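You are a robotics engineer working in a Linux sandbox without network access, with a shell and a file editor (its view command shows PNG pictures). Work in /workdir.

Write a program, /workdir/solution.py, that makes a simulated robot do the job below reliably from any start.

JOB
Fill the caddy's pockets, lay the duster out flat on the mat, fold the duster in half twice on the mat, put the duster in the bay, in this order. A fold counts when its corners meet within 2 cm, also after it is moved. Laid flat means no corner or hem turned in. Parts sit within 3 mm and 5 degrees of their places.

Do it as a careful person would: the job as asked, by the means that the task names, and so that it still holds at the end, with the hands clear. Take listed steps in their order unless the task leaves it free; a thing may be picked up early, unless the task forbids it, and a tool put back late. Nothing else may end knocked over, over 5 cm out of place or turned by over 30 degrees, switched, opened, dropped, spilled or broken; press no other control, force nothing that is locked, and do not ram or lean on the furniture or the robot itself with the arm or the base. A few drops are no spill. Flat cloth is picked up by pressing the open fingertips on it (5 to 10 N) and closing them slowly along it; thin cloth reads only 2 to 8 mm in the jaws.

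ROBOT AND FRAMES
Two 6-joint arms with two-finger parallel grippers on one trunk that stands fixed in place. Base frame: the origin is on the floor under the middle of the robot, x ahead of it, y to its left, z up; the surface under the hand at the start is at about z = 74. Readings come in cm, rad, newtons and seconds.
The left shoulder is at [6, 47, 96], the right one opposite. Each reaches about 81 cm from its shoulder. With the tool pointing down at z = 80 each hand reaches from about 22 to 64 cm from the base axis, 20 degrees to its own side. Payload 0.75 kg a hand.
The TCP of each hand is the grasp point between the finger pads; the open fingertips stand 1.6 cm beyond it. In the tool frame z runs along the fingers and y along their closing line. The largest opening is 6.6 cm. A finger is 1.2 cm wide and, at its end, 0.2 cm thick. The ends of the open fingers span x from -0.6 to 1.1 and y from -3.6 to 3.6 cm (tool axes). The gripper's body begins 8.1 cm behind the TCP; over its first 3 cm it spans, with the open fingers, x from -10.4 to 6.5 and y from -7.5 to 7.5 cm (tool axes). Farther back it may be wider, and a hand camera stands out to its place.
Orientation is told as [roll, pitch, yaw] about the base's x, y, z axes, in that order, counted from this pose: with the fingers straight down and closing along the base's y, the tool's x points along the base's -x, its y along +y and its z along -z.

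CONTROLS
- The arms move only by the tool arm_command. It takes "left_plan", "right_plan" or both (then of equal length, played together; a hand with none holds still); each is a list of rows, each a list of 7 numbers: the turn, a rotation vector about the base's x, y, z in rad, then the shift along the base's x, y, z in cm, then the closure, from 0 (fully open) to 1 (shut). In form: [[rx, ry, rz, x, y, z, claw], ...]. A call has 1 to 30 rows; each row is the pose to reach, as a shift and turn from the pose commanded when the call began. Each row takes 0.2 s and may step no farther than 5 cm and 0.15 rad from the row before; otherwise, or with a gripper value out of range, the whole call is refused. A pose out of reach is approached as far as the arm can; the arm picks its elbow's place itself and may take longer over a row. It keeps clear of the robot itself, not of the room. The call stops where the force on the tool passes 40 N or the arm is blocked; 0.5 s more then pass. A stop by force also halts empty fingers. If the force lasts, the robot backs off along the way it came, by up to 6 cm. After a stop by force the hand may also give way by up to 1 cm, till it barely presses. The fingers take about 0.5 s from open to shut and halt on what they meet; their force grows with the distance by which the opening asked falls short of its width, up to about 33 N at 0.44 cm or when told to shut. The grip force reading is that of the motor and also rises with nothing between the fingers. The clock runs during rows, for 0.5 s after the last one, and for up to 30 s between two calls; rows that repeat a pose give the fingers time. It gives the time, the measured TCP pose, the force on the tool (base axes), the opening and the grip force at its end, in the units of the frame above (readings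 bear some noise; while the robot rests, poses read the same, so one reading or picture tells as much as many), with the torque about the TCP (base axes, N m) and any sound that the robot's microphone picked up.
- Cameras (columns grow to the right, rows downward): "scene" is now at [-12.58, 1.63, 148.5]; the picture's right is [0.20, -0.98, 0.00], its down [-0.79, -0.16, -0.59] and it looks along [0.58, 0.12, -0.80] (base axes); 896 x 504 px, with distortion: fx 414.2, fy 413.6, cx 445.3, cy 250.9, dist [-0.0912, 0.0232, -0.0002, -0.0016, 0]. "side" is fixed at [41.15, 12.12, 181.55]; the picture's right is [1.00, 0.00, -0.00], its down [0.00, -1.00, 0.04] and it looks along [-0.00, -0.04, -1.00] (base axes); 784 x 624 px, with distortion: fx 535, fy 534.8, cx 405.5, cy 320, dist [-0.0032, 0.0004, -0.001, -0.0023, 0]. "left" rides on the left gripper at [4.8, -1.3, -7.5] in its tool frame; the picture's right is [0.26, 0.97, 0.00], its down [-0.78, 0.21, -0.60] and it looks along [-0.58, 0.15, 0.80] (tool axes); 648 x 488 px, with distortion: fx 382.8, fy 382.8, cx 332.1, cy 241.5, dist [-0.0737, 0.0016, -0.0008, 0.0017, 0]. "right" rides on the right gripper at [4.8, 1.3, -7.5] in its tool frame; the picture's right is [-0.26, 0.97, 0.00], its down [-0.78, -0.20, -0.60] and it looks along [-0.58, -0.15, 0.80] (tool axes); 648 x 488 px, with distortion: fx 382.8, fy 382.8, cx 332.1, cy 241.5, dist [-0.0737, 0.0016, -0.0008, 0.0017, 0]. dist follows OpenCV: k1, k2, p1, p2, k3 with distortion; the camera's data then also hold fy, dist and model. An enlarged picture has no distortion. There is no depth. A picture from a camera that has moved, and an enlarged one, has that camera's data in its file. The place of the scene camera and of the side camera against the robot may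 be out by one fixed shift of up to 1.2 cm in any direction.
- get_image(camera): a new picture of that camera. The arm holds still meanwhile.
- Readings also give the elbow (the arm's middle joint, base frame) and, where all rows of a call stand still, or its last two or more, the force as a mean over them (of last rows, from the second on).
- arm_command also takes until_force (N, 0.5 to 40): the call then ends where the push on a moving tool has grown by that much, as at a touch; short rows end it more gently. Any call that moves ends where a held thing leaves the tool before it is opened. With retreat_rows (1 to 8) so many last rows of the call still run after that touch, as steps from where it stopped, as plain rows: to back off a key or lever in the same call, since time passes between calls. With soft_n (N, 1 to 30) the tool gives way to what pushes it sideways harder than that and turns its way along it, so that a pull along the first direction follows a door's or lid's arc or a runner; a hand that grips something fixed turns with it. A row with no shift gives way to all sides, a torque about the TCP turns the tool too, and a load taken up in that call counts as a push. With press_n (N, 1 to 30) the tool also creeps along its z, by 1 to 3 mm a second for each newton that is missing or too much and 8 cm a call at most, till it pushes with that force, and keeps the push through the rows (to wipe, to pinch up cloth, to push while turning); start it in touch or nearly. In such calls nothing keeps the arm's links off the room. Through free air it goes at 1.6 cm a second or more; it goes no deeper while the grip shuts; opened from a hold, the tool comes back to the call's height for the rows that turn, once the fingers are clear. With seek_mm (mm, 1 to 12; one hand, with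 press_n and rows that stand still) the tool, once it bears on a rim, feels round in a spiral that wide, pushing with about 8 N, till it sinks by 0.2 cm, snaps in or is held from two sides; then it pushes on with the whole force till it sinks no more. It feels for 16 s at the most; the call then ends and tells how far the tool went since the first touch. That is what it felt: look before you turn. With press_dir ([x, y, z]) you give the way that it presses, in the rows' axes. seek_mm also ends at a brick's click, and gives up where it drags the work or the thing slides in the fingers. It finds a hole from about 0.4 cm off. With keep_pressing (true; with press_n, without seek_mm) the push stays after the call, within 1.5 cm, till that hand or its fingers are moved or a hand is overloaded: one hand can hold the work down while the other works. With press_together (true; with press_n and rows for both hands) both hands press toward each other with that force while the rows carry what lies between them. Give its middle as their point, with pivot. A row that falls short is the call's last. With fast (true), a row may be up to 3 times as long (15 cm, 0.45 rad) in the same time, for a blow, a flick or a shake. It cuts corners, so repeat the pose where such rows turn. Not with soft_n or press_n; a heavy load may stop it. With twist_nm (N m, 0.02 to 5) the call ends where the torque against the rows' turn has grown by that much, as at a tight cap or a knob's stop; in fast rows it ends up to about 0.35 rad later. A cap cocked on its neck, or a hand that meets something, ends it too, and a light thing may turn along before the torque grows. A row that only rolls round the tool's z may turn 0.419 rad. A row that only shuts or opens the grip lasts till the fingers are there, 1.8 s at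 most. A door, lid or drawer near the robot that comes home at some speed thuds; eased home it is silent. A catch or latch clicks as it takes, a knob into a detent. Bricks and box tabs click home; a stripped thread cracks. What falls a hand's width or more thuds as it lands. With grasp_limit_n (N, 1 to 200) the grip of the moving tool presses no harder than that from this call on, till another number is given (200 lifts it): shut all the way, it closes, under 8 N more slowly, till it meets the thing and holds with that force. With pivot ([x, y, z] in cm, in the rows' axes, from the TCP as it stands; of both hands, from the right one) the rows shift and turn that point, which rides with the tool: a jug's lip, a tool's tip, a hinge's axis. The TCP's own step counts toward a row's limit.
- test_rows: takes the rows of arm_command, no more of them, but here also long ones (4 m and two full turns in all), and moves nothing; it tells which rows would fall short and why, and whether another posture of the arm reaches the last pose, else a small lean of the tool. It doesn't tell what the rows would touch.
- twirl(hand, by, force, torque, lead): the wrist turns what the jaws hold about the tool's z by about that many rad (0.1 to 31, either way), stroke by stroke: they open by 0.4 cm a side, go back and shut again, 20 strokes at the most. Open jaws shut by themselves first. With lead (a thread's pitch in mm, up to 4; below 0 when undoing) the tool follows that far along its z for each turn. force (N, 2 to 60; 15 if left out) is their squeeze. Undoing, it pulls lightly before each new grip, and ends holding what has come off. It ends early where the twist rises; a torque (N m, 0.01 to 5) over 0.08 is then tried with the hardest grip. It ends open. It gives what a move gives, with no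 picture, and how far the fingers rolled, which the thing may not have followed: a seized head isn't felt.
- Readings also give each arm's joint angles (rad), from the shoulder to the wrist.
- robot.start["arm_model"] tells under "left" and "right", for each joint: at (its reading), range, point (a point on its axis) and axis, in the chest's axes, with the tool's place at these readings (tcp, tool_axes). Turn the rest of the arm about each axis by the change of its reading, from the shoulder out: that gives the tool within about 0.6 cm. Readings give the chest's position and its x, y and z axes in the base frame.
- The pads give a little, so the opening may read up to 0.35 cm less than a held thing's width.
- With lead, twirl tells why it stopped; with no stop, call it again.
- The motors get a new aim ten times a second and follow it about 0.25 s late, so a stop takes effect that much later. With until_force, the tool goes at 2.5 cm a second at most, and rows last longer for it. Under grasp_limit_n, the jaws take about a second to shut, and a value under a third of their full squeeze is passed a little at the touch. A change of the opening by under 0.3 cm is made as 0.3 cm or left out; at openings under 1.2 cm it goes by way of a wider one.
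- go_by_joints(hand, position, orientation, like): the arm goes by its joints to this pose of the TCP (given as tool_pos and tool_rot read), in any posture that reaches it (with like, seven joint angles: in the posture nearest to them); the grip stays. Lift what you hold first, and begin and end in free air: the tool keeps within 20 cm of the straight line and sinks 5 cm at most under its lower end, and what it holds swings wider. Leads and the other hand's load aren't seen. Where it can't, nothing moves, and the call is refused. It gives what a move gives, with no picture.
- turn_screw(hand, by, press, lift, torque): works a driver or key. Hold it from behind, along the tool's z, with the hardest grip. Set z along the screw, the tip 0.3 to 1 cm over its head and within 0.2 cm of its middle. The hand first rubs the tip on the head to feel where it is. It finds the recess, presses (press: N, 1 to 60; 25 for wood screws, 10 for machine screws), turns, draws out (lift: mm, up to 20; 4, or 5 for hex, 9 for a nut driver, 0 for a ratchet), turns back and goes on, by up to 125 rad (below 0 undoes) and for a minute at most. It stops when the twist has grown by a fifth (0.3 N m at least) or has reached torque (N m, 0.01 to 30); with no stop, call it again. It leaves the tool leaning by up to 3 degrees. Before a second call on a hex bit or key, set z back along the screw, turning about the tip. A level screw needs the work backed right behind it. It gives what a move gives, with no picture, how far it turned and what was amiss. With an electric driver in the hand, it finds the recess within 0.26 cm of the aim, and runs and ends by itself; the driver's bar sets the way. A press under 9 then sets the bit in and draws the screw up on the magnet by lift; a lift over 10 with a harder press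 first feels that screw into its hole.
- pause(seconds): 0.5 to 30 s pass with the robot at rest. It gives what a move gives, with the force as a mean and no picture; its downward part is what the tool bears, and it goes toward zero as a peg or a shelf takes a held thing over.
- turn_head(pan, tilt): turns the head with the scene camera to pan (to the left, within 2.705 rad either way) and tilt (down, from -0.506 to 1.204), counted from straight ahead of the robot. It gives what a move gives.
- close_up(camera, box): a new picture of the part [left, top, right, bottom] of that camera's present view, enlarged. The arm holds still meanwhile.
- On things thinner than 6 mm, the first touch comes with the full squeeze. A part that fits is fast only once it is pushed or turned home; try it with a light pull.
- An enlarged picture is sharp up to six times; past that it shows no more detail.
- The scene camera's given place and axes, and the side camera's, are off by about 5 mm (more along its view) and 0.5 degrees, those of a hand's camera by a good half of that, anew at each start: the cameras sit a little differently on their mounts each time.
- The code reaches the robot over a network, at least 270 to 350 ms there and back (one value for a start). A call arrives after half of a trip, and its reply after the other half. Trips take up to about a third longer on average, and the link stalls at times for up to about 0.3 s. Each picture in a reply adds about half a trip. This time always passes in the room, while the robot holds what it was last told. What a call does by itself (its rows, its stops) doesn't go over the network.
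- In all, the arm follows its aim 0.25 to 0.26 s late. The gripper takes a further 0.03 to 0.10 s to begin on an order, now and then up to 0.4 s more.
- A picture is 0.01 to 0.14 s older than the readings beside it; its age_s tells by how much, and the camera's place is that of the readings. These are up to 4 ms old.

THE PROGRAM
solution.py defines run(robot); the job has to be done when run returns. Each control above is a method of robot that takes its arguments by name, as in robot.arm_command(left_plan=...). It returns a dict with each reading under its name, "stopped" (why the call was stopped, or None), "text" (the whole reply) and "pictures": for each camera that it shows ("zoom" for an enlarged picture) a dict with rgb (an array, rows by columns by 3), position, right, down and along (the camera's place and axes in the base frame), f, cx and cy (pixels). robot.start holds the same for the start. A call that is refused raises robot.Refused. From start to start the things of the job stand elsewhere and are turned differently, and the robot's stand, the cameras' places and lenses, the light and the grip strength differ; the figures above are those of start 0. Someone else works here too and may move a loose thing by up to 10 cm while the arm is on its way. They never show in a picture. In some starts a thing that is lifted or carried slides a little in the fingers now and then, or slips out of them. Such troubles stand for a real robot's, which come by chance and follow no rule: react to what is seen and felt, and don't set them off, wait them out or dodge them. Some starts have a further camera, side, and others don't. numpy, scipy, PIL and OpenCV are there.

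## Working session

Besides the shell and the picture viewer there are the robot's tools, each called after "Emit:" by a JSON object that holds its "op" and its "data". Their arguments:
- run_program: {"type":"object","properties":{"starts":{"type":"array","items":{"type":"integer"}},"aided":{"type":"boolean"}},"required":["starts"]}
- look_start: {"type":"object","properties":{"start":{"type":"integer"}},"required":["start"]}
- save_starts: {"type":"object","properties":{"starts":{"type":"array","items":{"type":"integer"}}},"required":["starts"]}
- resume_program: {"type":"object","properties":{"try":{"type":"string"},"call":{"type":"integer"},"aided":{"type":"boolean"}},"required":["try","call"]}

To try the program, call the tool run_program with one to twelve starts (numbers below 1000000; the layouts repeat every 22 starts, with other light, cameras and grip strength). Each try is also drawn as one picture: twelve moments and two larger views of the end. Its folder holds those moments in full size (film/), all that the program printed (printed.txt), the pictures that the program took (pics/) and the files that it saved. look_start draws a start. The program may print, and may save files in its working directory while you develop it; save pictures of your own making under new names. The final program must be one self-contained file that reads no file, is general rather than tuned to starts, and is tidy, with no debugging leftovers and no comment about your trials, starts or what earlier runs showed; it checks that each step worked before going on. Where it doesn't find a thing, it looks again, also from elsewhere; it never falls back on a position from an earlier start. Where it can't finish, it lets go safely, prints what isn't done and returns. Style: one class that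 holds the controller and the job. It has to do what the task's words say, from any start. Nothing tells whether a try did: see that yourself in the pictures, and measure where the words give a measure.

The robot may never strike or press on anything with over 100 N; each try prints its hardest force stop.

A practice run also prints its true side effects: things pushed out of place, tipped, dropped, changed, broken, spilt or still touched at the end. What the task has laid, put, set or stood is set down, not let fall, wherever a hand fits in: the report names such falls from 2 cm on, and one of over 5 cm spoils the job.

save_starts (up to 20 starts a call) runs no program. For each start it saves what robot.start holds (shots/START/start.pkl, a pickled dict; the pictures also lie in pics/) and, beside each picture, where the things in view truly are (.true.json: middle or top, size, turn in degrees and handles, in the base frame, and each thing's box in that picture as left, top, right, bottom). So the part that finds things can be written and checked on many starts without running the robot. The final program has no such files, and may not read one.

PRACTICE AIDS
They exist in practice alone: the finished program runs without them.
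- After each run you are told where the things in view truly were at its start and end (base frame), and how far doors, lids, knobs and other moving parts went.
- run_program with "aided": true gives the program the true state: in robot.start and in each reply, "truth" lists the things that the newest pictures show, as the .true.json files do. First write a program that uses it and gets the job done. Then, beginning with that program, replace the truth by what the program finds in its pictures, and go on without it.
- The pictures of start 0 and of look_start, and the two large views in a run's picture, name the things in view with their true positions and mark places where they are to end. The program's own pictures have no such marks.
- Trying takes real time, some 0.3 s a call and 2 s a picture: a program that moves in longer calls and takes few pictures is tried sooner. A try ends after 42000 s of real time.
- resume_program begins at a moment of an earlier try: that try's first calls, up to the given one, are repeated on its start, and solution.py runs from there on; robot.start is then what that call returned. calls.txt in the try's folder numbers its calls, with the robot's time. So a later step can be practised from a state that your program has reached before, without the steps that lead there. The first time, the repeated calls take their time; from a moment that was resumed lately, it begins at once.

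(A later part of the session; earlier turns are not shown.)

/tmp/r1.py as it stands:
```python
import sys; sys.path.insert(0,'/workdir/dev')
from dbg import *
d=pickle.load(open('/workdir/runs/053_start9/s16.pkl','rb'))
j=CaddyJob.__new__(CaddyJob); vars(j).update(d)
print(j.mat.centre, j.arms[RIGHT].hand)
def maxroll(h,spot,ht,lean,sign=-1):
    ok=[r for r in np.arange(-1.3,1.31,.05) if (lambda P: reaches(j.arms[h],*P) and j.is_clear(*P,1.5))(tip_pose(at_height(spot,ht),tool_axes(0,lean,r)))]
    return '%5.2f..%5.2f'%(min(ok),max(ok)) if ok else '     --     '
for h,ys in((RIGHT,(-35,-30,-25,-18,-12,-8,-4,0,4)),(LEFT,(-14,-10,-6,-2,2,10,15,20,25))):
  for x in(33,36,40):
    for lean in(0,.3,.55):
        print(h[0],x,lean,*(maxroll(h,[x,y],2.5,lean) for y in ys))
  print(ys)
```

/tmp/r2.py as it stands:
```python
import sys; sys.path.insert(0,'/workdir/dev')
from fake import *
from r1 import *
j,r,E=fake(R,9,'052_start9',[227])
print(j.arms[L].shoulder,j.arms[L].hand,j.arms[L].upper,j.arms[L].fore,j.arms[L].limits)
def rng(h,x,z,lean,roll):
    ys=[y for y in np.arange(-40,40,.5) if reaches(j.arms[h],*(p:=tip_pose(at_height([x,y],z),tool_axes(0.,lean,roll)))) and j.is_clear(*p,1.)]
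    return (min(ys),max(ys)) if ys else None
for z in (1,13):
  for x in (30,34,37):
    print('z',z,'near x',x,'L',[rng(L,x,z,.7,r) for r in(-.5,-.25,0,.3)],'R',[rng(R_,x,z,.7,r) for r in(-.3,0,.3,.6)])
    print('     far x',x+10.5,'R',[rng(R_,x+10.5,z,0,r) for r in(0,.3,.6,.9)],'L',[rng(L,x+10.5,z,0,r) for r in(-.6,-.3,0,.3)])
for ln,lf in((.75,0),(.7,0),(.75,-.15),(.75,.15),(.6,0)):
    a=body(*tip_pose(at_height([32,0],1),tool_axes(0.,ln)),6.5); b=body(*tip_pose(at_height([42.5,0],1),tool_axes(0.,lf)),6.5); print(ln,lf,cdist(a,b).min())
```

View /workdir/v/s.png

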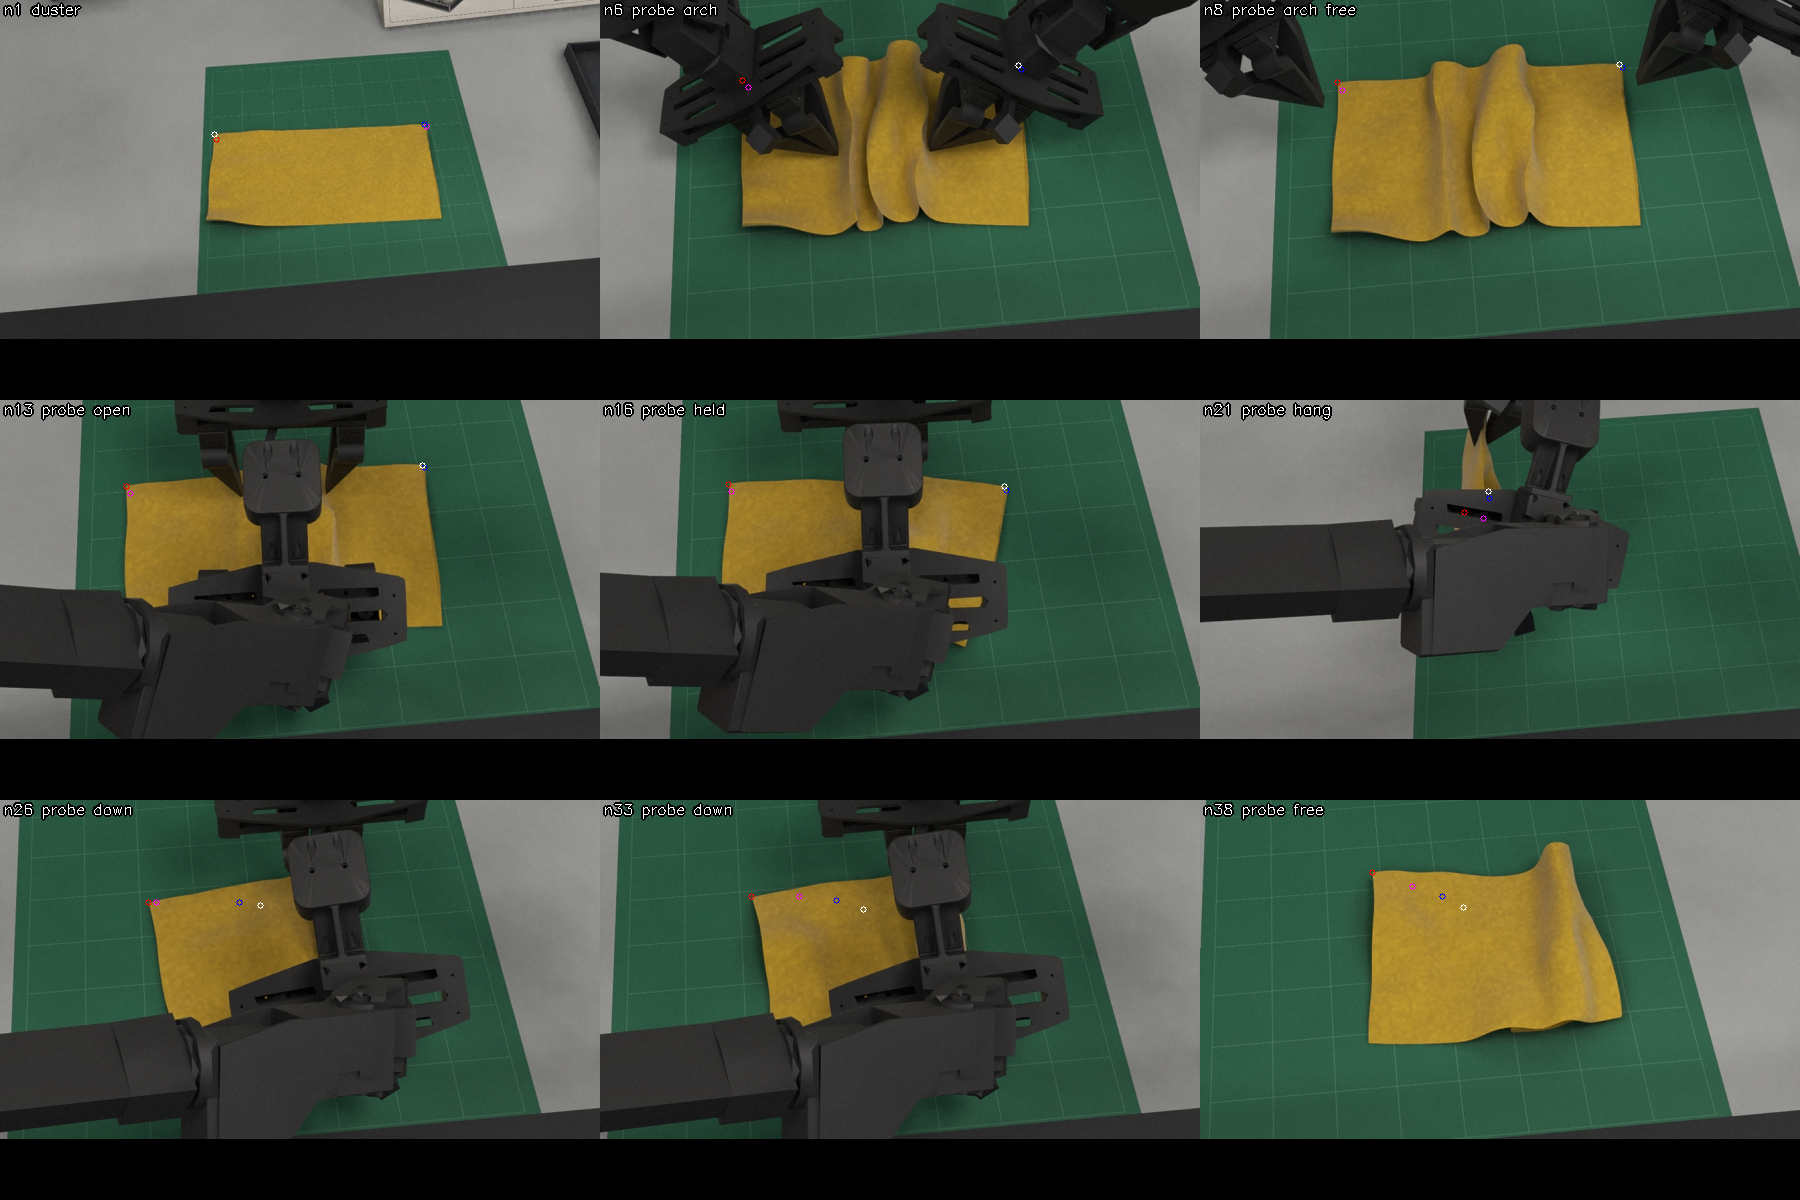

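```bash
cd /workdir; ls; wc -l src/*.py dev/r1.py dev/r2.py; cat src/f_duster.py
```

```text
cache
dev
pics
runs
shots
solution.py
src
start0
v
   397 src/a_geom.py
   182 src/b_cloth.py
   322 src/c_parts.py
   202 src/d_ctrl.py
   295 src/e_caddy.py
   547 src/f_duster.py
    78 dev/r1.py
    40 dev/r2.py
  2063 total

    # ------------------------------------------------------------ handling cloth

    first_force, hem_along, nip_gate, fold_bias = 4, 3.3, 0.2, {LEFT: 0.45, RIGHT: 0.45}

    def tip(self, hand):
        place, axes = self.pose(hand)
        return place + tip_offset(axes)

    def is_clear(self, place, axes, gap):
        """Whether the gripper keeps off the table, the robot's deck and the back of the bench."""
        points = body(place, axes, gap)
        x, height = points[:, 0], points[:, 2] - TABLE
        base = min(norm(points[:, :2] - arm.shoulder[:2]).min() for arm in self.arms.values())
        return not (np.any(height[16:] < 0.7) or np.any((x < 18.3) & (height < 9.5)) or base < 11.8
                    or np.any((x > self.mat.centre[0] + 22 + 0.3 * height) & (height < 28)))

    def stance(self, hand, spot, yaw, lean=0.0, gap=4.5, roll=0.0):
        """A pose with the fingertips at the spot, leaning as near to the given angle as can be."""
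        blocks = [block for block in self.blocks() if block[2] > FLOOR]
        for tried in sorted(np.arange(-0.5, 0.78, 0.06), key=lambda angle: abs(angle - lean)):
            pose = tip_pose(spot, tool_axes(yaw, tried, roll))
            if reaches(self.arms[hand], *pose) and self.is_clear(*pose, gap) and clearance(body(*pose, gap), blocks) > 0.8:
                return pose
        return None

    def reaching(self, hand, spot, height, axes, ahead=(1.0, 0.0)):
        """A pose with the fingertips at the spot. As far as need be, they tip ahead or away from the shoulder."""
        spot = at_height(spot, height)
        out = unit((spot - self.arms[hand].shoulder)[:2])
        twist = wrap(heading(out) - heading(-across(axes[:2, 1])))
        for short, (tip, tilt, share) in product(np.arange(0, 30, 1.5), WAYS_TO_REACH):
            tipped = turn(level(-tilt * across(out))) @ turn(level(-tip * across(ahead))) @ about_z(share * twist) @ axes
            pose = tip_pose(spot - level(short * out), tipped)
            if reaches(self.arms[hand], *pose) and self.is_clear(*pose, 0.0):
                return pose
        return self.goal(hand)

    def carry(self, paths, speed=14.0, **options):
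        """Lead the fingertips through waypoints (spot, height, axes)."""
        return self.travel({hand: [self.reaching(hand, *point) for point in path] for hand, path in paths.items()},
                           speed=speed, **options)

    def lay_down(self, paths, speed=14.0):
        """Carry the fingertips down through waypoints, making up on the way for how high they really are."""
        for points in zip(*paths.values()):
            poses = {hand: self.reaching(hand, *point) for hand, point in zip(paths, points)}
            self.travel({hand: [(place + (self.goal(hand)[0] - self.pose(hand)[0]) * UP, axes)]
                         for hand, (place, axes) in poses.items()}, speed=speed)

    def correct(self, poses, deeper=0.0):
        """Add what the tools lack of these poses to their command."""
        paths = {}
        for hand, (place, axes) in poses.items():
            now, goal = self.pose(hand), self.goal(hand)
            paths[hand] = [(goal[0] + place - now[0] - deeper * UP, axes @ now[1].T @ goal[1])]
        self.travel(paths, speed=6, rest=1)

    def come_down(self, poses, gap, clear=8.0):
        """Bring open fingers over these poses, and gently down into them."""
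        paths = {}
        for hand, (place, axes) in poses.items():
            start = self.goal(hand)[0]
            paths[hand] = [(np.r_[start[:2], max(start[2], place[2] + clear)],), (place + clear * UP, axes, gap),
                           (place + 1.5 * UP,)]
        self.travel(paths, rest=1)
        self.correct(poses, -0.6)
        self.correct(poses)

    def gather(self, slides, **options):
        """Shut the fingers slowly along the cloth, while each hand slides as given."""
        paths = {}
        for hand, slide in slides.items():
            place, gap = self.goal(hand)[0], self.gap[hand]
            steps = [gap] * (4 if options else 1) + list(np.arange(gap - 0.65, 1.6, -0.65)) + [1.3, 0.55, 0.0]
            paths[hand] = [(place + slide * (1 - step / gap), None, step) for step in steps]
        if not self.travel(paths, **options):
            self.travel({hand: [(None, None, 0.0)] for hand in slides}, rest=2)

    def holds_cloth(self, hand):
        return self.opening(hand) > 0.08

    def take_up(self, hands):
        """Raise a pinch a little, and grip anew where the fingers have jammed short of full force."""
        low = {hand: self.pose(hand)[0] for hand in hands}
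        self.travel({hand: [(self.goal(hand)[0] + 2.8 * UP,)] for hand in hands}, speed=8, rest=1)
        for hand in hands:
            self.aim[hand][0][2] = self.reading(hand)[0][2] + 0.7
        for _ in range(3):
            weak = [hand for hand in hands if self.holds_cloth(hand) and self.state[hand + "_grasp_force"] < 12]
            if not weak:
                break
            self.travel({hand: [(low[hand] + 0.3 * UP,), (), (None, None, 1.3), (None, None, 0.0), self.goal(hand)]
                         for hand in weak}, rest=1)

    def pinch(self, poses, gap=4.5, inward=None):
        """Press the open fingertips on the cloth and pinch it up. True if every hand has it.

        Of two hands, each keeps its inner finger still, so that they don't pull against one another.
        A hand that comes up empty tries again, harder, and a little nearer to the inward point.
        """
        middle, empty = np.mean([place for place, _ in poses.values()], 0), dict(poses)
        for force in (self.first_force, 7, 9):
            self.come_down(empty, gap)
            self.gather({hand: level(axes[:, 1]) * (axes[:, 1] @ unit(level(middle - place))) * (gap / 2 - 0.1)
                         for hand, (place, axes) in empty.items()}, press_n=force, press_dir=[0, 0, -1])
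            self.take_up(empty)
            empty = {hand: (place if inward is None else place + level(unit(inward - place[:2])), axes)
                     for hand, (place, axes) in empty.items() if not self.holds_cloth(hand)}
            if not empty:
                break
        return all(map(self.holds_cloth, poses))

    def straddle(self, hand, pose, gap):
        """Shut the fingers on what stands up between them, without pressing on the cloth below."""
        self.come_down({hand: pose}, gap, 5.0)
        self.gather({hand: 0.0})
        self.take_up([hand])

    def nip(self, hand, spot, yaw, slide=0.0, floor=0.0):
        """Rest the wide-open fingers lightly on folded cloth and gather it up. True if they have all its layers."""
        pose = self.stance(hand, at_height(spot, floor + 0.4), yaw, gap=WIDE_GAP, roll=0.015 * slide)
        if pose is None:
            return False
        self.come_down({hand: pose}, WIDE_GAP, 6.0)
        self.gather({hand: level(slide * across(toward(yaw)))}, press_n=3, press_dir=[0, 0, -1])
        self.take_up([hand])
        if self.opening(hand) < self.nip_gate:
            self.put_back(hand)
            return False
        return True

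    def draw_along(self, hand, spot, shift, floor=0.0):
        """Press the shut fingers on the cloth and draw it along as it lies. False if that is out of reach."""
        shoulder = self.arms[hand].shoulder[:2]
        farthest = max((spot, spot + shift), key=lambda point: norm(point - shoulder))
        pose = self.stance(hand, at_height(farthest, floor + 0.4), heading(farthest - shoulder), gap=0.0)
        if pose is None:
            return False
        self.come_down({hand: (pose[0] + level(spot - farthest), pose[1])}, 0.0, 5.0)
        self.travel({hand: [(), (), (), (self.goal(hand)[0] + level(shift + 0.4 * unit(shift)),)]},
                    speed=7, rest=1, press_n=3, press_dir=[0, 0, -1])
        self.aim[hand] = self.reading(hand)
        self.park(hand)
        return True

    def smooth_out(self, sweeps, further=0.0):
        """Set pinches down and open the fingers along the cloth, so that it lies flat again."""
        self.correct({hand: (self.pose(hand)[0] + (TABLE + 0.15 - self.tip(hand)[2]) * UP, self.pose(hand)[1])
                      for hand in sweeps}, 0.3)
        self.travel({hand: [(self.goal(hand)[0] + level(sweep), None, 4.5)] for hand, sweep in sweeps.items()}, rows=4, rest=1)
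        if further:
            self.travel({hand: [(self.goal(hand)[0] + [0, further * SIDE[hand], 0],)] for hand in sweeps}, speed=6, rest=1)
        self.park(*sweeps)

    def put_back(self, *hands):
        self.smooth_out({hand: np.zeros(2) for hand in hands})

    def let_go(self, hands, sweep):
        """Open the fingers and draw them out of a crease, tipping it over."""
        paths = {}
        for hand in hands:
            place = self.goal(hand)[0]
            paths[hand] = [(None, None, 2.0), (place + 1.3 * UP,), (place + np.r_[sweep, 1.8], None, 3.0),
                           (place + np.r_[1.2 * sweep, 7],)]
        self.travel(paths, speed=8)
        self.park(*hands)

    # ------------------------------------------------------------ opening the duster

    def see_duster(self):
        """The duster's outline and shape from an enlarged picture, looking round for it if need be."""
        bench, region = square(self.mat.centre, [25, 62]), square(self.work_centre(False), [25, 30])
        for _ in range(3):
            duster = find_duster(self.scene(at_height(region, 0.0)), bench)
            if duster and duster.whole:
                break
            duster = find_duster(self.scene(), bench)
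            if duster:
                region = square(duster.centre, 27)
        return duster

    def work_centre(self, on_mat=True):
        """The place for the open duster that both arms reach best: wholly on the mat, or anywhere near it."""
        room = np.full(2, MAT_HALF - CLOTH / 2 - 1.5) if on_mat else np.array([5.5, 14.0])
        return np.clip([43.5, 0.0], self.mat.centre - room, self.mat.centre + room)

    def pinch_near(self, hand, duster, tip, yaw, lean=0.0, within=1.5, room=0.95):
        """The best pinch at a tip of the outline, with both fingertips this far on the cloth, and its cost."""
        offsets = np.mgrid[-7:7.1:0.35, -7:7.1:0.35].reshape(2, -1).T
        middles = tip.spot + offsets[depth_in(duster.outline, tip.spot + offsets) > room + 0.3]
        parallax = np.clip(4 * tip.rough - 0.6, 0, 1.5) * unit(tip.spot - duster.view.place[:2])
        options = []
        for change in np.linspace(-within, within, 13):
            ends = square([0, 0], [0.6, 2.1], yaw + change)
            depth = depth_in(duster.outline, middles + np.vstack([ends, ends + parallax])[:, None]).min(0)
            costs = norm(middles - tip.spot) + 6 * np.maximum(room - depth, 0)
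            if len(costs):
                options.append((costs.min() + 3 * abs(change) / (1 + within), middles[costs.argmin()], yaw + change))
        for cost, middle, facing in sorted(options, key=lambda option: option[0]):
            pose = self.stance(hand, at_height(middle, 0.3), facing, lean)
            if pose:
                return Bag(pose=pose, cost=cost)
        return None

    def pinch_pair(self, duster, tips, **options):
        """Pinches for both hands at two tips, or None. They close along their line if there is room for it."""
        line = np.pi / 2 + wrap(heading(tips[LEFT].spot - tips[RIGHT].spot) - np.pi / 2)
        if abs(line - np.pi / 2) > 1.9:
            return None
        for facing, lean in ((False, 0.0), (True, 0.3), (True, 0.7)):
            grips = {hand: self.pinch_near(hand, duster, tips[hand], line - np.pi * ((hand == LEFT) if facing else 0.5),
                                           lean, **options) for hand in SIDE}
            if all(grips.values()):
                left, right = (grip.pose for grip in grips.values())
                if cdist(body(*left, 4.5), body(*right, 4.5)).min() > 3 and (facing or norm(left[0] - right[0]) > 21):
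                    return Bag(poses={LEFT: left, RIGHT: right}, facing=facing, costs=[grip.cost for grip in grips.values()])
        return None

    def hem_pinches(self, duster, shape):
        """Pinches on the near hem of a duster that is mostly open, just in from its corners, or None."""
        if duster.area < 0.76 * CLOTH ** 2 or shape.skew > 0.35 or shape.sides[1] < CLOTH - 3:
            return None
        tips = {}
        for hand, corner in ((LEFT, 1), (RIGHT, 2)):
            along = unit(shape.corners[3 - corner] - shape.corners[corner])
            axes = np.array([along, SIDE[hand] * across(along)])
            near = duster.outline[norm(duster.outline - shape.corners[corner]) < shape.blunt[corner] + 3]
            tips[hand] = Bag(spot=((near @ axes.T).min(0) + [self.hem_along, 1.1]) @ axes, rough=0.0)
        return self.pinch_pair(duster, tips, within=0.4, room=0.3)

    def best_pair(self, duster, tips, whim):
        """The best two-handed pass that the arms can make, or None. With some whim it isn't always the same."""
        pairs = [(pair_merit(duster, a, b) + whim * self.dice.random(), a, b)
                 for a, b in permutations(tips, 2) if norm(a.spot - b.spot) > 14]
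        best = None
        for merit, a, b in sorted(pairs, key=lambda pair: -pair[0])[:24]:
            hold = self.pinch_pair(duster, {LEFT: a, RIGHT: b}) if best is None or merit > best.merit else None
            if hold:
                hold.merit = merit - 0.02 * sum(max(cost - 3.5, 0) for cost in hold.costs)
                hold.way = np.sign((duster.centre - a.spot) @ across(a.spot - b.spot))
                if best is None or hold.merit > best.merit:
                    best = hold
        return best

    def best_single(self, duster, tips):
        """The tip that is most likely a corner, as a hand and its pinch."""
        for tip in sorted(tips, key=lambda tip: -tip.odds - 0.02 * norm(tip.spot - duster.centre)):
            for hand in SIDE:
                grip = self.pinch_near(hand, duster, tip, heading(tip.spot - self.arms[hand].shoulder[:2]))
                if grip:
                    return hand, grip.pose
        return None

    def apart(self, hold, lines):
        """Waypoints for both hands at the ends of level lines (centre, height, and heading if not along y)."""
        paths, lean = {hand: [] for hand in SIDE}, float(np.interp(hold.width, [12, 22], [0.75, 0.3]))
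        for (centre, height, *line), hand in product(lines, SIDE):
            line = line[0] if line else np.pi / 2
            axes = tool_axes(line - np.pi * (hand == LEFT), lean) if hold.facing else tool_axes(line - np.pi / 2)
            paths[hand].append((centre + SIDE[hand] * hold.width / 2 * toward(line), height, axes))
< truncated lines 281-287 >
...both hands hold, and swing it square to the robot."""
        left, right = self.tip(LEFT)[:2], self.tip(RIGHT)[:2]
        start, twist = (left + right) / 2, wrap(heading(left - right) - np.pi / 2)
        hold.width = self.hand_span() + 0.8
        self.carry(self.apart(hold, [(start + part ** 2 * (centre - start), part * height, np.pi / 2 + twist * (1 - part ** 2))
                                     for part in np.linspace(0.25, 1, 4)]), **options)

    def pull_taut(self, hold, centre, height):
        """Draw the hands apart till the cloth holds them back."""
        while hold.width < 42 and hold.width - self.hand_span() < 1.7 and all(map(self.holds_cloth, SIDE)):
            hold.width += 2.0
            self.carry(self.apart(hold, [(centre, height)]), rest=1)
        hold.width = self.hand_span() + 0.8

    def spread(self, duster, hold, way, on_mat):
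        """Hang the duster between both hands and lay it down, moving this way along x."""
        if not self.pinch(hold.poses, 4.5 if hold.facing else 4.3, duster.centre):
            self.put_back(*SIDE)
            return
        way = np.array([way, 0])
        self.hang_between(hold, self.work_centre(False) - 8 * way, 30.0)
        self.pull_taut(hold, self.work_centre(False) - 8 * way, 30.0)
        end = self.work_centre(on_mat) + (CLOTH / 2 - (6.0 if hold.facing else 1.8)) * way
        end[1] = max(end[1], self.mat.centre[1] - 25 + hold.width / 2)
        self.laid = [end + [0, side * hold.width / 2] for side in (1, -1)]
        self.carry(self.apart(hold, [(end - 31 * way, 28.0)]), rest=3)
        self.lay_down(self.apart(hold, [(end - 17 * way, 15.0), (end - 4.5 * way, 4.2)]))
        hold.width -= 0.0 if hold.facing else min(2.4, hold.width - 17.5)
        self.lay_down(self.apart(hold, [(end, 1.0)]))
        if hold.facing:
            self.smooth_out({hand: 2.6 * way for hand in SIDE})
        else:
            self.smooth_out({hand: 0.8 * way + [0, 2 * SIDE[hand]] for hand in SIDE}, 1.5)

    def trail(self, duster, hand, pose):
        """Hang the duster from one pinch, so that it untwists, and trail it across the bench."""
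        if not self.pinch({hand: pose}, inward=duster.centre):
            self.park(hand)
            return
        start, end = self.work_centre(False) + {LEFT: [[1, -16], [-6, 22]], RIGHT: [[11, 14], [-10, -12]]}[hand]
        axes = tool_axes(heading(start - self.arms[hand].shoulder[:2]))
        self.carry({hand: [(self.tip(hand), 15.0, pose[1]), ((self.tip(hand)[:2] + start) / 2, 36.0, axes),
                           (start, 36.0, axes)]}, speed=16)
        self.lay_down({hand: [(start + part * (end - start), height, axes)
                              for part, height in ((0.5, 19.0), (0.9, 4.5), (1.0, 1.5))]})
        self.smooth_out({hand: 1.5 * unit(end - start)})
        self.laid = [end, end]

    def bend_back(self, shape, corner):
        """Grip a corner that stands up by its faces and bend it the other way, so that it stays flat."""
        inward, options = bisector(shape, corner), []
        spot = shape.corners[corner] + 1.9 * inward
        for hand, side in product(SIDE, (1, -1)):
            yaw, shoulder = heading(side * across(inward)), self.arms[hand].shoulder[:2]
            pose, twist = self.stance(hand, at_height(spot, 0.45), yaw, gap=5.0), abs(wrap(yaw - heading(spot - shoulder)))
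            if pose and twist < 2.2:
                options.append((twist + 3 * abs(pose[1][2, 0]) + 0.05 * norm(spot + 12 * inward - shoulder), hand, pose))
        if not options:
            return False
        _, hand, pose = min(options, key=itemgetter(0))
        self.straddle(hand, pose, 5.0)
        if not self.holds_cloth(hand):
            self.park(hand)
            return True
        for stroke in (((2, 6), (8, 6), (12, 2), (13, 0.7)), ((9, 5), (3, 4.5), (-0.5, 2), (-0.5, 0.8))):
            points = [(spot + reach * inward, height, pose[1]) for reach, height in stroke]
            self.carry({hand: points[:-1]}, speed=12)
            self.lay_down({hand: points[-1:]}, 6)
        self.let_go([hand], -1.5 * inward)
        return True

    def open_further(self, duster, passes):
        """One pass toward a flat duster, chosen by how it lies and by the passes before it. Its kind.

        A corner or hem that is tucked under stays so until the duster has been turned over.
        """
        shape, kinds = duster.shape, [kind for kind, _ in passes]
        corner = standing_corner(duster, shape)
        if corner is not None and "bend" not in kinds[-1:] and self.bend_back(shape, corner):
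            return "bend"
        circling = len(kinds) >= 9 and "rough" not in kinds[-9:]
        hold = None if circling or self.laid is None else self.hem_pinches(duster, shape)
        if hold:
            trailing = cdist(shape.corners, np.linspace(*self.laid, 20)).min(1) > 15
            tucked = np.any(shape.blunt[trailing] > 1.15) and kinds[-1:] != ["turn"]
            turning = tucked or [kind for kind in kinds if kind != "bend"][-2:] == ["hem", "hem"]
            self.spread(duster, hold, 1 if turning else -1, not turning)
            return "turn" if turning else "hem"
        areas = [area for _, area in passes[-3:]]
        stuck = len(areas) == 3 and duster.area < min(areas[0] + 20, 0.7 * CLOTH ** 2) and "trail" not in kinds[-3:]
        tips = outline_tips(duster, self.laid)
        hold = None if stuck or self.laid is None else self.best_pair(duster, tips, 0.1 * min(kinds[-3:].count("rough"), 2))
        if hold:
            self.spread(duster, hold, hold.way, False)
            return "rough"
        single = self.best_single(duster, tips)
        if single:
            self.trail(duster, *single)
        return "trail"

    def draw_onto_mat(self, shape):
        """Draw the flat duster to its place by a spot near its leading hem, chosen so that it ends square."""
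        rim = square([0, 0], CLOTH / 2 - 2.3)
        options = []
        for home in np.linspace(rim, np.roll(rim, -1, 0), 6, endpoint=False).reshape(-1, 2):
            arm = about_z(shape.yaw)[:2, :2] @ home
            shift = self.work_centre() + home - shape.centre - arm
            yaw = shape.yaw + across(arm) @ shift / (arm @ arm + 125 + norm(shift) * norm(arm) / 2)
            options.append((10 * abs(yaw) - 3 * unit(arm) @ unit(shift), shape.centre + arm, shift))
        return any(self.draw_along(LEFT if spot[1] + shift[1] / 2 > 0 else RIGHT, spot, shift)
                   for _, spot, shift in sorted(options, key=itemgetter(0))[:6])

    def lay_flat(self):
        """Open the duster pass by pass till it lies flat on the mat. The pinches for its first fold, or None."""
        passes, draws = [], 0
        while self.has_time():
            duster = self.see_duster()
            if duster is None:
                return None
            if is_flat(duster.shape):
                poses = self.first_fold_pinches(duster.shape)
                if poses:
                    return poses
                draws += 1
                if draws % 4 and self.draw_onto_mat(duster.shape):
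                    continue
            passes.append((self.open_further(duster, passes), duster.area))
        return None

    def has_time(self):
        return self.state["t"] < TIME_LIMIT

    # ------------------------------------------------------------ folding

    def is_on_mat(self, shape):
        return bool(np.abs((shape.corners - self.mat.centre) @ about_z(self.mat.yaw)[:2, :2]).max() < MAT_HALF + 0.5)

    def first_fold_pinches(self, shape):
        """Pinches at both ends of the flat duster's middle line, or None if it doesn't lie right."""
        if not self.is_on_mat(shape) or abs(shape.yaw) > 0.35:
            return None
        ends = {LEFT: shape.corners[:2].mean(0), RIGHT: shape.corners[2:].mean(0)}
        line = heading(ends[LEFT] - ends[RIGHT])
        spots = {hand: ends[hand] - 2.2 * SIDE[hand] * toward(line) - self.fold_bias[hand] * across(toward(line)) for hand in SIDE}
        poses = {hand: self.stance(hand, at_height(spots[hand], 0.3), line - np.pi * (hand == LEFT), 0.3) for hand in SIDE}
        return poses if all(poses.values()) else None

    def fold_lengthwise(self, poses):
        """Hang the duster from its middle line and lay it down with the crease toward the robot."""
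        if not self.pinch(poses):
            self.put_back(*SIDE)
            return
        hold, end = Bag(facing=True), np.array([max(self.mat.centre[0] - 14, 34.0), self.work_centre()[1]])
        self.hang_between(hold, end + [19, 0], 15.5, speed=10, rest=3)
        self.lay_down(self.apart(hold, [(end + [back, 0], height)
                                        for back, height in ((14, 11.5), (8, 9.5), (1.5, 4.5), (0, 3.2), (0, 1.0))]), 10)
        self.let_go(SIDE, np.array([-3.5, 0]))
        self.laid = [end + [0, side * hold.width / 2] for side in (1, -1)]

    def packet_path(self, hand, end, yaw, points, slant=0.0):
        """Waypoints that lead a packet by its crease to an end, from points (distance before it, height, roll)."""
        trail = across(toward(yaw))
        return {hand: [(end + back * trail, height, tool_axes(yaw, 0.0, roll) @ about_z(slant), -SIDE[hand] * trail)
                       for back, height, roll in points]}

    def lay_packet(self, hand, slant=0.4):
        """Hang the packet up and lay it on the mat, slanting, so that its lowest corner trails under the others."""
        end = np.maximum(self.mat.centre - [7.5, 11.5], [40, 2 if hand == LEFT else -30])
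        self.carry({hand: [(self.tip(hand), 11.0, self.goal(hand)[1]), *self.packet_path(hand, end, 0.2, [(22, 16.0, 0)], slant)[hand]]},
                   speed=10, rest=3)
        self.lay_down(self.packet_path(hand, end, 0.2, ((19, 12.5, 0.18), (7, 8.5, 0.42), (1.5, 3.4, 0.6), (0, 1.2, 0.6)), slant), 10)
        self.laid = [end + [side * CLOTH / 4, 0] for side in (1, -1)]

    def fold_across(self, strip):
        """Fold the strip in half toward the caddy.

        Only at the crease does a plain pinch take both layers. So a ridge is raised there first;
        it runs across the strip, and the fingers then gather it at the strip's middle.
        """
        hand = LEFT if strip.centre[1] > 0 else RIGHT
        crease, ahead = strip.corners[1:3].mean(0), toward(strip.yaw)
        pose = self.stance(hand, at_height(crease + 1.2 * ahead, 0.3), strip.yaw, gap=WIDE_GAP)
        if pose and self.pinch({hand: pose}, WIDE_GAP, strip.centre):
            self.travel({hand: [(pose[0] + 4 * UP,), (pose[0] + 0.5 * UP,), (None, None, 2.0), (pose[0] + 6 * UP,)]}, speed=9)
            if self.nip(hand, crease + 8 * ahead, strip.yaw):
                self.lay_packet(hand)
                self.let_go([hand], np.array([0, -3.0]))
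                return
        self.park(hand)

    def see_shape(self):
        duster = self.see_duster()
        return duster and duster.shape

    def fold_twice(self):
        """Lay the duster flat and fold it, beginning anew where a fold goes wrong. The packet's shape, or None."""
        for poses in iter(self.lay_flat, None):
            self.fold_lengthwise(poses)
            shape = self.see_shape()
            for _ in range(3):
                if not (shape and is_strip(shape) and self.is_on_mat(shape)):
                    break
                self.fold_across(shape)
                shape = self.see_shape()
                if shape and is_packet(shape) and self.is_on_mat(shape):
                    return shape
        return None

    # ------------------------------------------------------------ stowing

    def bay_centre(self):
        return placed(self.caddy, [BAY_MIDDLE, 0, 0])[:2]

    def scoop(self, packet, hand=RIGHT, floor=0.0):
        """Grip the packet at its last crease: one finger pins it while the other slides in from beside it."""
        spot = packet.corners[2:].mean(0) + about_z(packet.yaw)[:2, :2] @ [0.7, 4.8 - WIDE_GAP / 2]
        return self.nip(hand, spot, packet.yaw, WIDE_GAP / 2, floor)

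    def lay_in_bay(self, packet):
        """Lead the packet low over the bench, so that its layers keep together, and into the bay."""
        yaw, start = heading(self.caddy[1][:, 0]), self.tip(RIGHT)[:2]
        end = self.bay_centre() + about_z(yaw)[:2, :2] @ [1.3, -4.3]
        self.carry({RIGHT: [(start + [0.2 * (end[0] - start[0]), -3], 4.0, tool_axes(packet.yaw, 0.0, 0.3), (0, 1)),
                            ([end[0], max(start[1] - 14, end[1] + 25)], 6.0, tool_axes(yaw, 0.0, 0.6), (0, 1))]}, speed=10)
        self.lay_down(self.packet_path(RIGHT, end, yaw, ((20, 7.0, 0.6), (8, 7.0, 0.6), (2.5, 4.6, 0.6), (0, 1.7, 0.6))), 9)
        self.let_go([RIGHT], -2.0 * across(toward(yaw)))

    def see_in_bay(self):
        """The duster in the bay as the hand's camera shows it, or None."""
        bay, yaw = self.bay_centre(), heading(self.caddy[1][:, 0])
        self.move(RIGHT, *self.viewpoint(RIGHT, bay), FULL_GAP, speed=22, rest=3)
        duster = find_duster(self.glance(RIGHT), square(bay + toward(yaw), BAY_HALF + 2, yaw), FLOOR + 0.4)
        self.park(RIGHT)
        return duster

    def is_stowed(self):
        """Whether the folded duster lies within the bay."""
        duster = self.see_in_bay()
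        if duster is None:
            return False
        over = np.abs((duster.outline - self.bay_centre()) @ self.caddy[1][:2, :2]) - BAY_HALF
        return over.max() < 0.5 and is_packet(duster.shape)

    def stow(self, shape):
        """Put the packet in the bay, taking it up again while it stays folded. True once it lies there."""
        for _ in range(4):
            if self.locate_caddy() and self.scoop(shape):
                self.lay_in_bay(shape)
                if self.is_stowed():
                    return True
            shape = self.see_shape()
            if not (shape and is_packet(shape)):
                break
        return False

    # ------------------------------------------------------------ the whole job

    def prepare(self):
        """Level the scene camera and calibrate both arms on the mat."""
        self.park(LEFT, RIGHT)
        if not self.find_table():
            return False
        for hand in (RIGHT, LEFT):
            calibrated = self.calibrate(hand)
            self.park(hand)
            if not calibrated:
                return False
        return True

    def work(self):
        """Do the steps in their order, and tell what is left undone."""
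        if not self.prepare():
            return ["all of the job: the mat wasn't seen well enough"]
        undone_steps = [] if self.fill_caddy() else ["filling the caddy's pockets"]
        if self.caddy is None:
            return ["all of the job: the caddy wasn't found"]
        for packet in iter(self.fold_twice, None):
            if self.stow(packet):
                return undone_steps
        return undone_steps + ["laying the duster flat, folding it and putting it in the bay"]
```

```bash
cd /workdir; cat dev/r1.py dev/r2.py; cat solution.py
```

```text
from pa import *
import traceback
class R(P3):
    limit=6000; plan={}; far=None; extra=True
    def has_time(s): return time.time()-s.t0<s.limit
    def corners(s): return s.to_table(s.truth['duster']['own_corners'])
    def spread_of(s): C=s.corners(); return norm(C[:,None]-C[None]).max()
    def err1(s,tag):
        C=s.corners(); E=[C[b]-C[a] for a,b in zip(s.far,s.near)]; s.log[-1]['err']=(tag,s.far,s.near); s.note('ERR',tag,*E,'top %.1f'%(s.truth['duster']['top_z']-74)); return max(map(norm,E))
    def err4(s,tag):
        C=s.corners(); o=C[s.far[0]]; s.log[-1]['err']=(tag,s.far,s.near); s.dump()
        s.note('ERR',tag,'max %.1f'%s.spread_of(),'top %.1f'%(s.truth['duster']['top_z']-74),'| inL',C[s.near[0]]-o,'| inR',C[s.near[1]]-o,'| outR',C[s.far[1]]-o)
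    def pic(s,tag,c,h=0.):
        s.tag='probe '+tag; s.scene(np.vstack([box(c,14,0.),box(c,11,h+1)])); s.err4(tag); s.tag=None
    def pinch(s,poses,*a,**k):
        ok=super().pinch(poses,*a,**k)
        if not ok: s.note('MISSED')
        return ok
    def open_further(s,d,passes): k=super().open_further(d,passes); s.note('PASS',k); return k
    def draw_along(s,h,spot,shift,*a):
        ok=super().draw_along(h,spot,shift,*a); s.note('PASS',h,spot-s.mat.centre,shift,'draw' if ok else 'nodraw'); return ok
    def fold_lengthwise(s,poses):
        s.note('FOLD1',s.fold_bias); C=s.corners(); o=np.argsort(-C[:,0]); s.far=sorted(o[:2],key=lambda k:-C[k,1]); s.near=sorted(o[2:],key=lambda k:-C[k,1])
        super().fold_lengthwise(poses)
    def nip(s,h,spot,yaw,slide=0.,floor=0.):
        ok=super().nip(h,spot,yaw,slide,floor); s.note('NIP',h,ok,slide,s.opening(h))
        if not slide: s.pic('nip',spot)
        return ok
    def lay_packet(s,h,slant=.4):
        super().lay_packet(h,slant); s.note('  laid',s.tip(h),s.pose(h)[1][:,2]); s.pic('down',s.tip(h)[:2]+[-2,4])
        if s.extra and 2<s.spread_of()<6: super().lay_packet(h,.75); s.pic('relaid',s.tip(h)[:2]+[-2,4])
    def packet_look(s,tag,c=None,floor=0.):
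        if c is None: d=s.see_duster(); c=d.shape.centre
        h=L if c[1]>6 else R_
        s.tag='pk '+tag; v=s.scene(box(c,13,1.)); d=find_duster(v,square(c,13),floor+.4); s.err4(tag)
        if s.spread_of()<8 and d:
            s.move(h,*s.viewpoint(h,c),FULL_GAP,speed=22,rest=3); s.tag='pkh '+tag; e=find_duster(s.glance(h),square(c,13),floor+.4); s.log[-1]['err']=(tag,s.far,s.near); s.dump(); s.park(h)
            if floor: d=e
            if e: s.note('  hand',e.shape.sides,e.shape.blunt,'%.2f %.2f'%(e.shape.stray,e.shape.skew),is_packet(e.shape),e.shape.centre-c,'%.0f'%np.degrees(e.shape.yaw))
        s.tag=None
        return d.shape if d and s.spread_of()<5 and d.shape.sides.max()<20 else None
    def packet_loop(s):
        p=s.packet_look('fold2')
        if p and s.extra and s.spread_of()>2:
            h=L if p.corners[2:,1].mean()>3 else R_; s.note('TIDY')
            if s.scoop(p,h): s.extra=False; s.lay_packet(h); s.extra=True; s.let_go([h],np.array([0,-3.]))
            p=s.packet_look('tidy')
        if not p or s.spread_of()>3.5: return
        on_mat=s.spread_of(); s.locate_caddy()
        if not s.scoop(p): return
        s.lay_in_bay(p); p=s.packet_look('bay',s.bay_centre(),FLOOR)
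        if p: s.note('  over',(np.abs((p.corners-s.bay_centre())@s.caddy[1][:2,:2])-BAY_HALF).max(0))
        s.note('RESULT mat %.1f bay %.1f'%(on_mat,s.spread_of()))
    def round_(s):
        poses=s.lay_flat()
        if not poses: return
        s.fold_lengthwise(poses); sh=s.see_shape(); e=s.err1('fold1'); s.note('  strip',is_strip(sh),s.is_on_mat(sh))
        for _ in range(2):
            if not has_shape(sh,CLOTH/2,CLOTH,2.3): return
            s.note('FOLD2'); s.fold_across(sh); sh=s.see_shape()
            if sh.sides.max()<22: return s.packet_loop()
            s.err1('still strip')
    def cycle(s):
        bad=0
        while s.has_time() and bad<4:
            try: s.round_()
            except Exception:
                bad+=1; traceback.print_exc(file=s.out); s.out.flush(); s.travel({h:[(None,None,4.)] for h in SIDE}); s.park(*SIDE)
        s.see_duster()
STARTS=[0,1,3,5,6,7,8,9,10,13,14,16]
def config(j,n):
    i=STARTS.index(n) if n in STARTS else n
    j.fold_bias=[{L:.45,R_:.45},{L:.55,R_:.9},{L:.8,R_:.8}][i%3]
def main(j):
    config(j,start_no()); setup(j); j.note('PARTS',j.fill_caddy()); j.cycle()
def test(j):
    j.restore('/workdir/runs/052_start9/s227.pkl'); j.n=0; j.log=[]; vars(j).pop('first_force',None); j.fold_bias={L:.55,R_:.9}
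    sh=j.see_shape(); j.draw_along(L,sh.centre+[3,12.3],np.array([3.,9.])); j.round_()
from r1 import *
def strip_state(j):
    j.restore('/workdir/runs/053_start9/s16.pkl'); j.n=0; j.log=[]
    for k in('first_force','hem_along','limit'): vars(j).pop(k,None)
    return j.see_shape()
class R2(R):
    def spans(s):
        C=s.corners(); return np.array([norm(C[s.far[0]]-C[s.far[1]]),norm(C[s.near[0]]-C[s.near[1]])])
    def arch(s,sh,wide=7.5,narrow=3.6):
        v=across(toward(sh.yaw)); c=sh.corners.mean(0)
        P={h:s.stance(h,at_height(c+SIDE[h]*wide*v,.4),sh.yaw,gap=0.,roll=-.62*SIDE[h]) for h in SIDE}
        s.come_down(P,0.,5.)
        s.travel({h:[(),(),(),(s.goal(h)[0]-level(SIDE[h]*(wide-narrow+.4)*v),)] for h in SIDE},speed=4,rest=2,press_n=3,press_dir=[0,0,-1])
        s.pic('arch',c); s.note('  spans',s.spans(),[s.tip(h)[:2]-c for h in SIDE])
        for h in SIDE: s.aim[h]=s.reading(h)
        s.travel({h:[(s.goal(h)[0]+2*UP+level(SIDE[h]*v),),(s.goal(h)[0]+9*UP+level(SIDE[h]*8*v),)] for h in SIDE},speed=12)
        s.pic('arch free',c); s.note('  spans',s.spans())
    def duo(s,hold,spot,height,roll,yaw=0.):
        P={}
        for h,(along,lean) in hold.items():
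            for r in sorted(np.arange(-.6,1.,.05),key=lambda r:abs(r-roll)):
                pose=tip_pose(at_height(spot+along*toward(yaw),height),tool_axes(yaw,lean,r))
                if reaches(s.arms[h],*pose) and s.is_clear(*pose,1.): P[h]=pose; break
            else: s.note('NO POSE',h,spot,height); P[h]=s.goal(h)
        return P
    def lead2(s,hold,points,speed=10,rest=0):
        for spot,z,roll in points:
            s.travel({h:[(p+(s.goal(h)[0]-s.pose(h)[0])*UP,a)] for h,(p,a) in s.duo(hold,np.array(spot,float),z,roll).items()},speed=speed,rest=rest)
        s.note('  led',*[f'{h[0]} {s.tip(h)} {s.pose(h)[1][:,2]} o={s.opening(h)}' for h in hold])
def main(j):
    sh=strip_state(j); c=sh.corners.mean(0); j.arch(sh)
    hold={L:(-5.2,.72),R_:(5.2,0.)}
    P=j.duo(hold,c,1.,0.,sh.yaw); j.travel({h:[(p+[0,10*SIDE[h],9],a,6.5)] for h,(p,a) in P.items()}); j.come_down(P,6.5,8.); j.pic('open',c)
    j.gather({h:0. for h in SIDE}); j.take_up(SIDE); j.pic('held',c); j.note('  spans',j.spans())
    x=c[0]; e=-12.
    j.lead2(hold,[(c,7.,0.),((x,c[1]+3),13.5,.2),((x,e+17),13.5,.4)]); j.call('pause',seconds=.5); j.pic('hang',[x,e+17],12.); j.note('   hang length %.1f'%(j.tip(R_)[2]-j.corners()[:,2].min()))
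    for k in range(2):
        j.lead2(hold,[((x,e+15),11.,.4),((x,e+7),7.5,.2),((x,e+1.5),3.2,0.),((x,e),1.2,0.)]); j.pic('down',[x,e+4])
        if k==0: j.lead2(hold,[((x,e+6),9.,0.),((x,e+17),13.5,.4)])
    j.let_go(SIDE,np.array([0,-4.])); j.pic('free',[x,e+3])
import sys; sys.path.insert(0,'/workdir/dev')
from r2 import *
run=guarded(R2,main)
```

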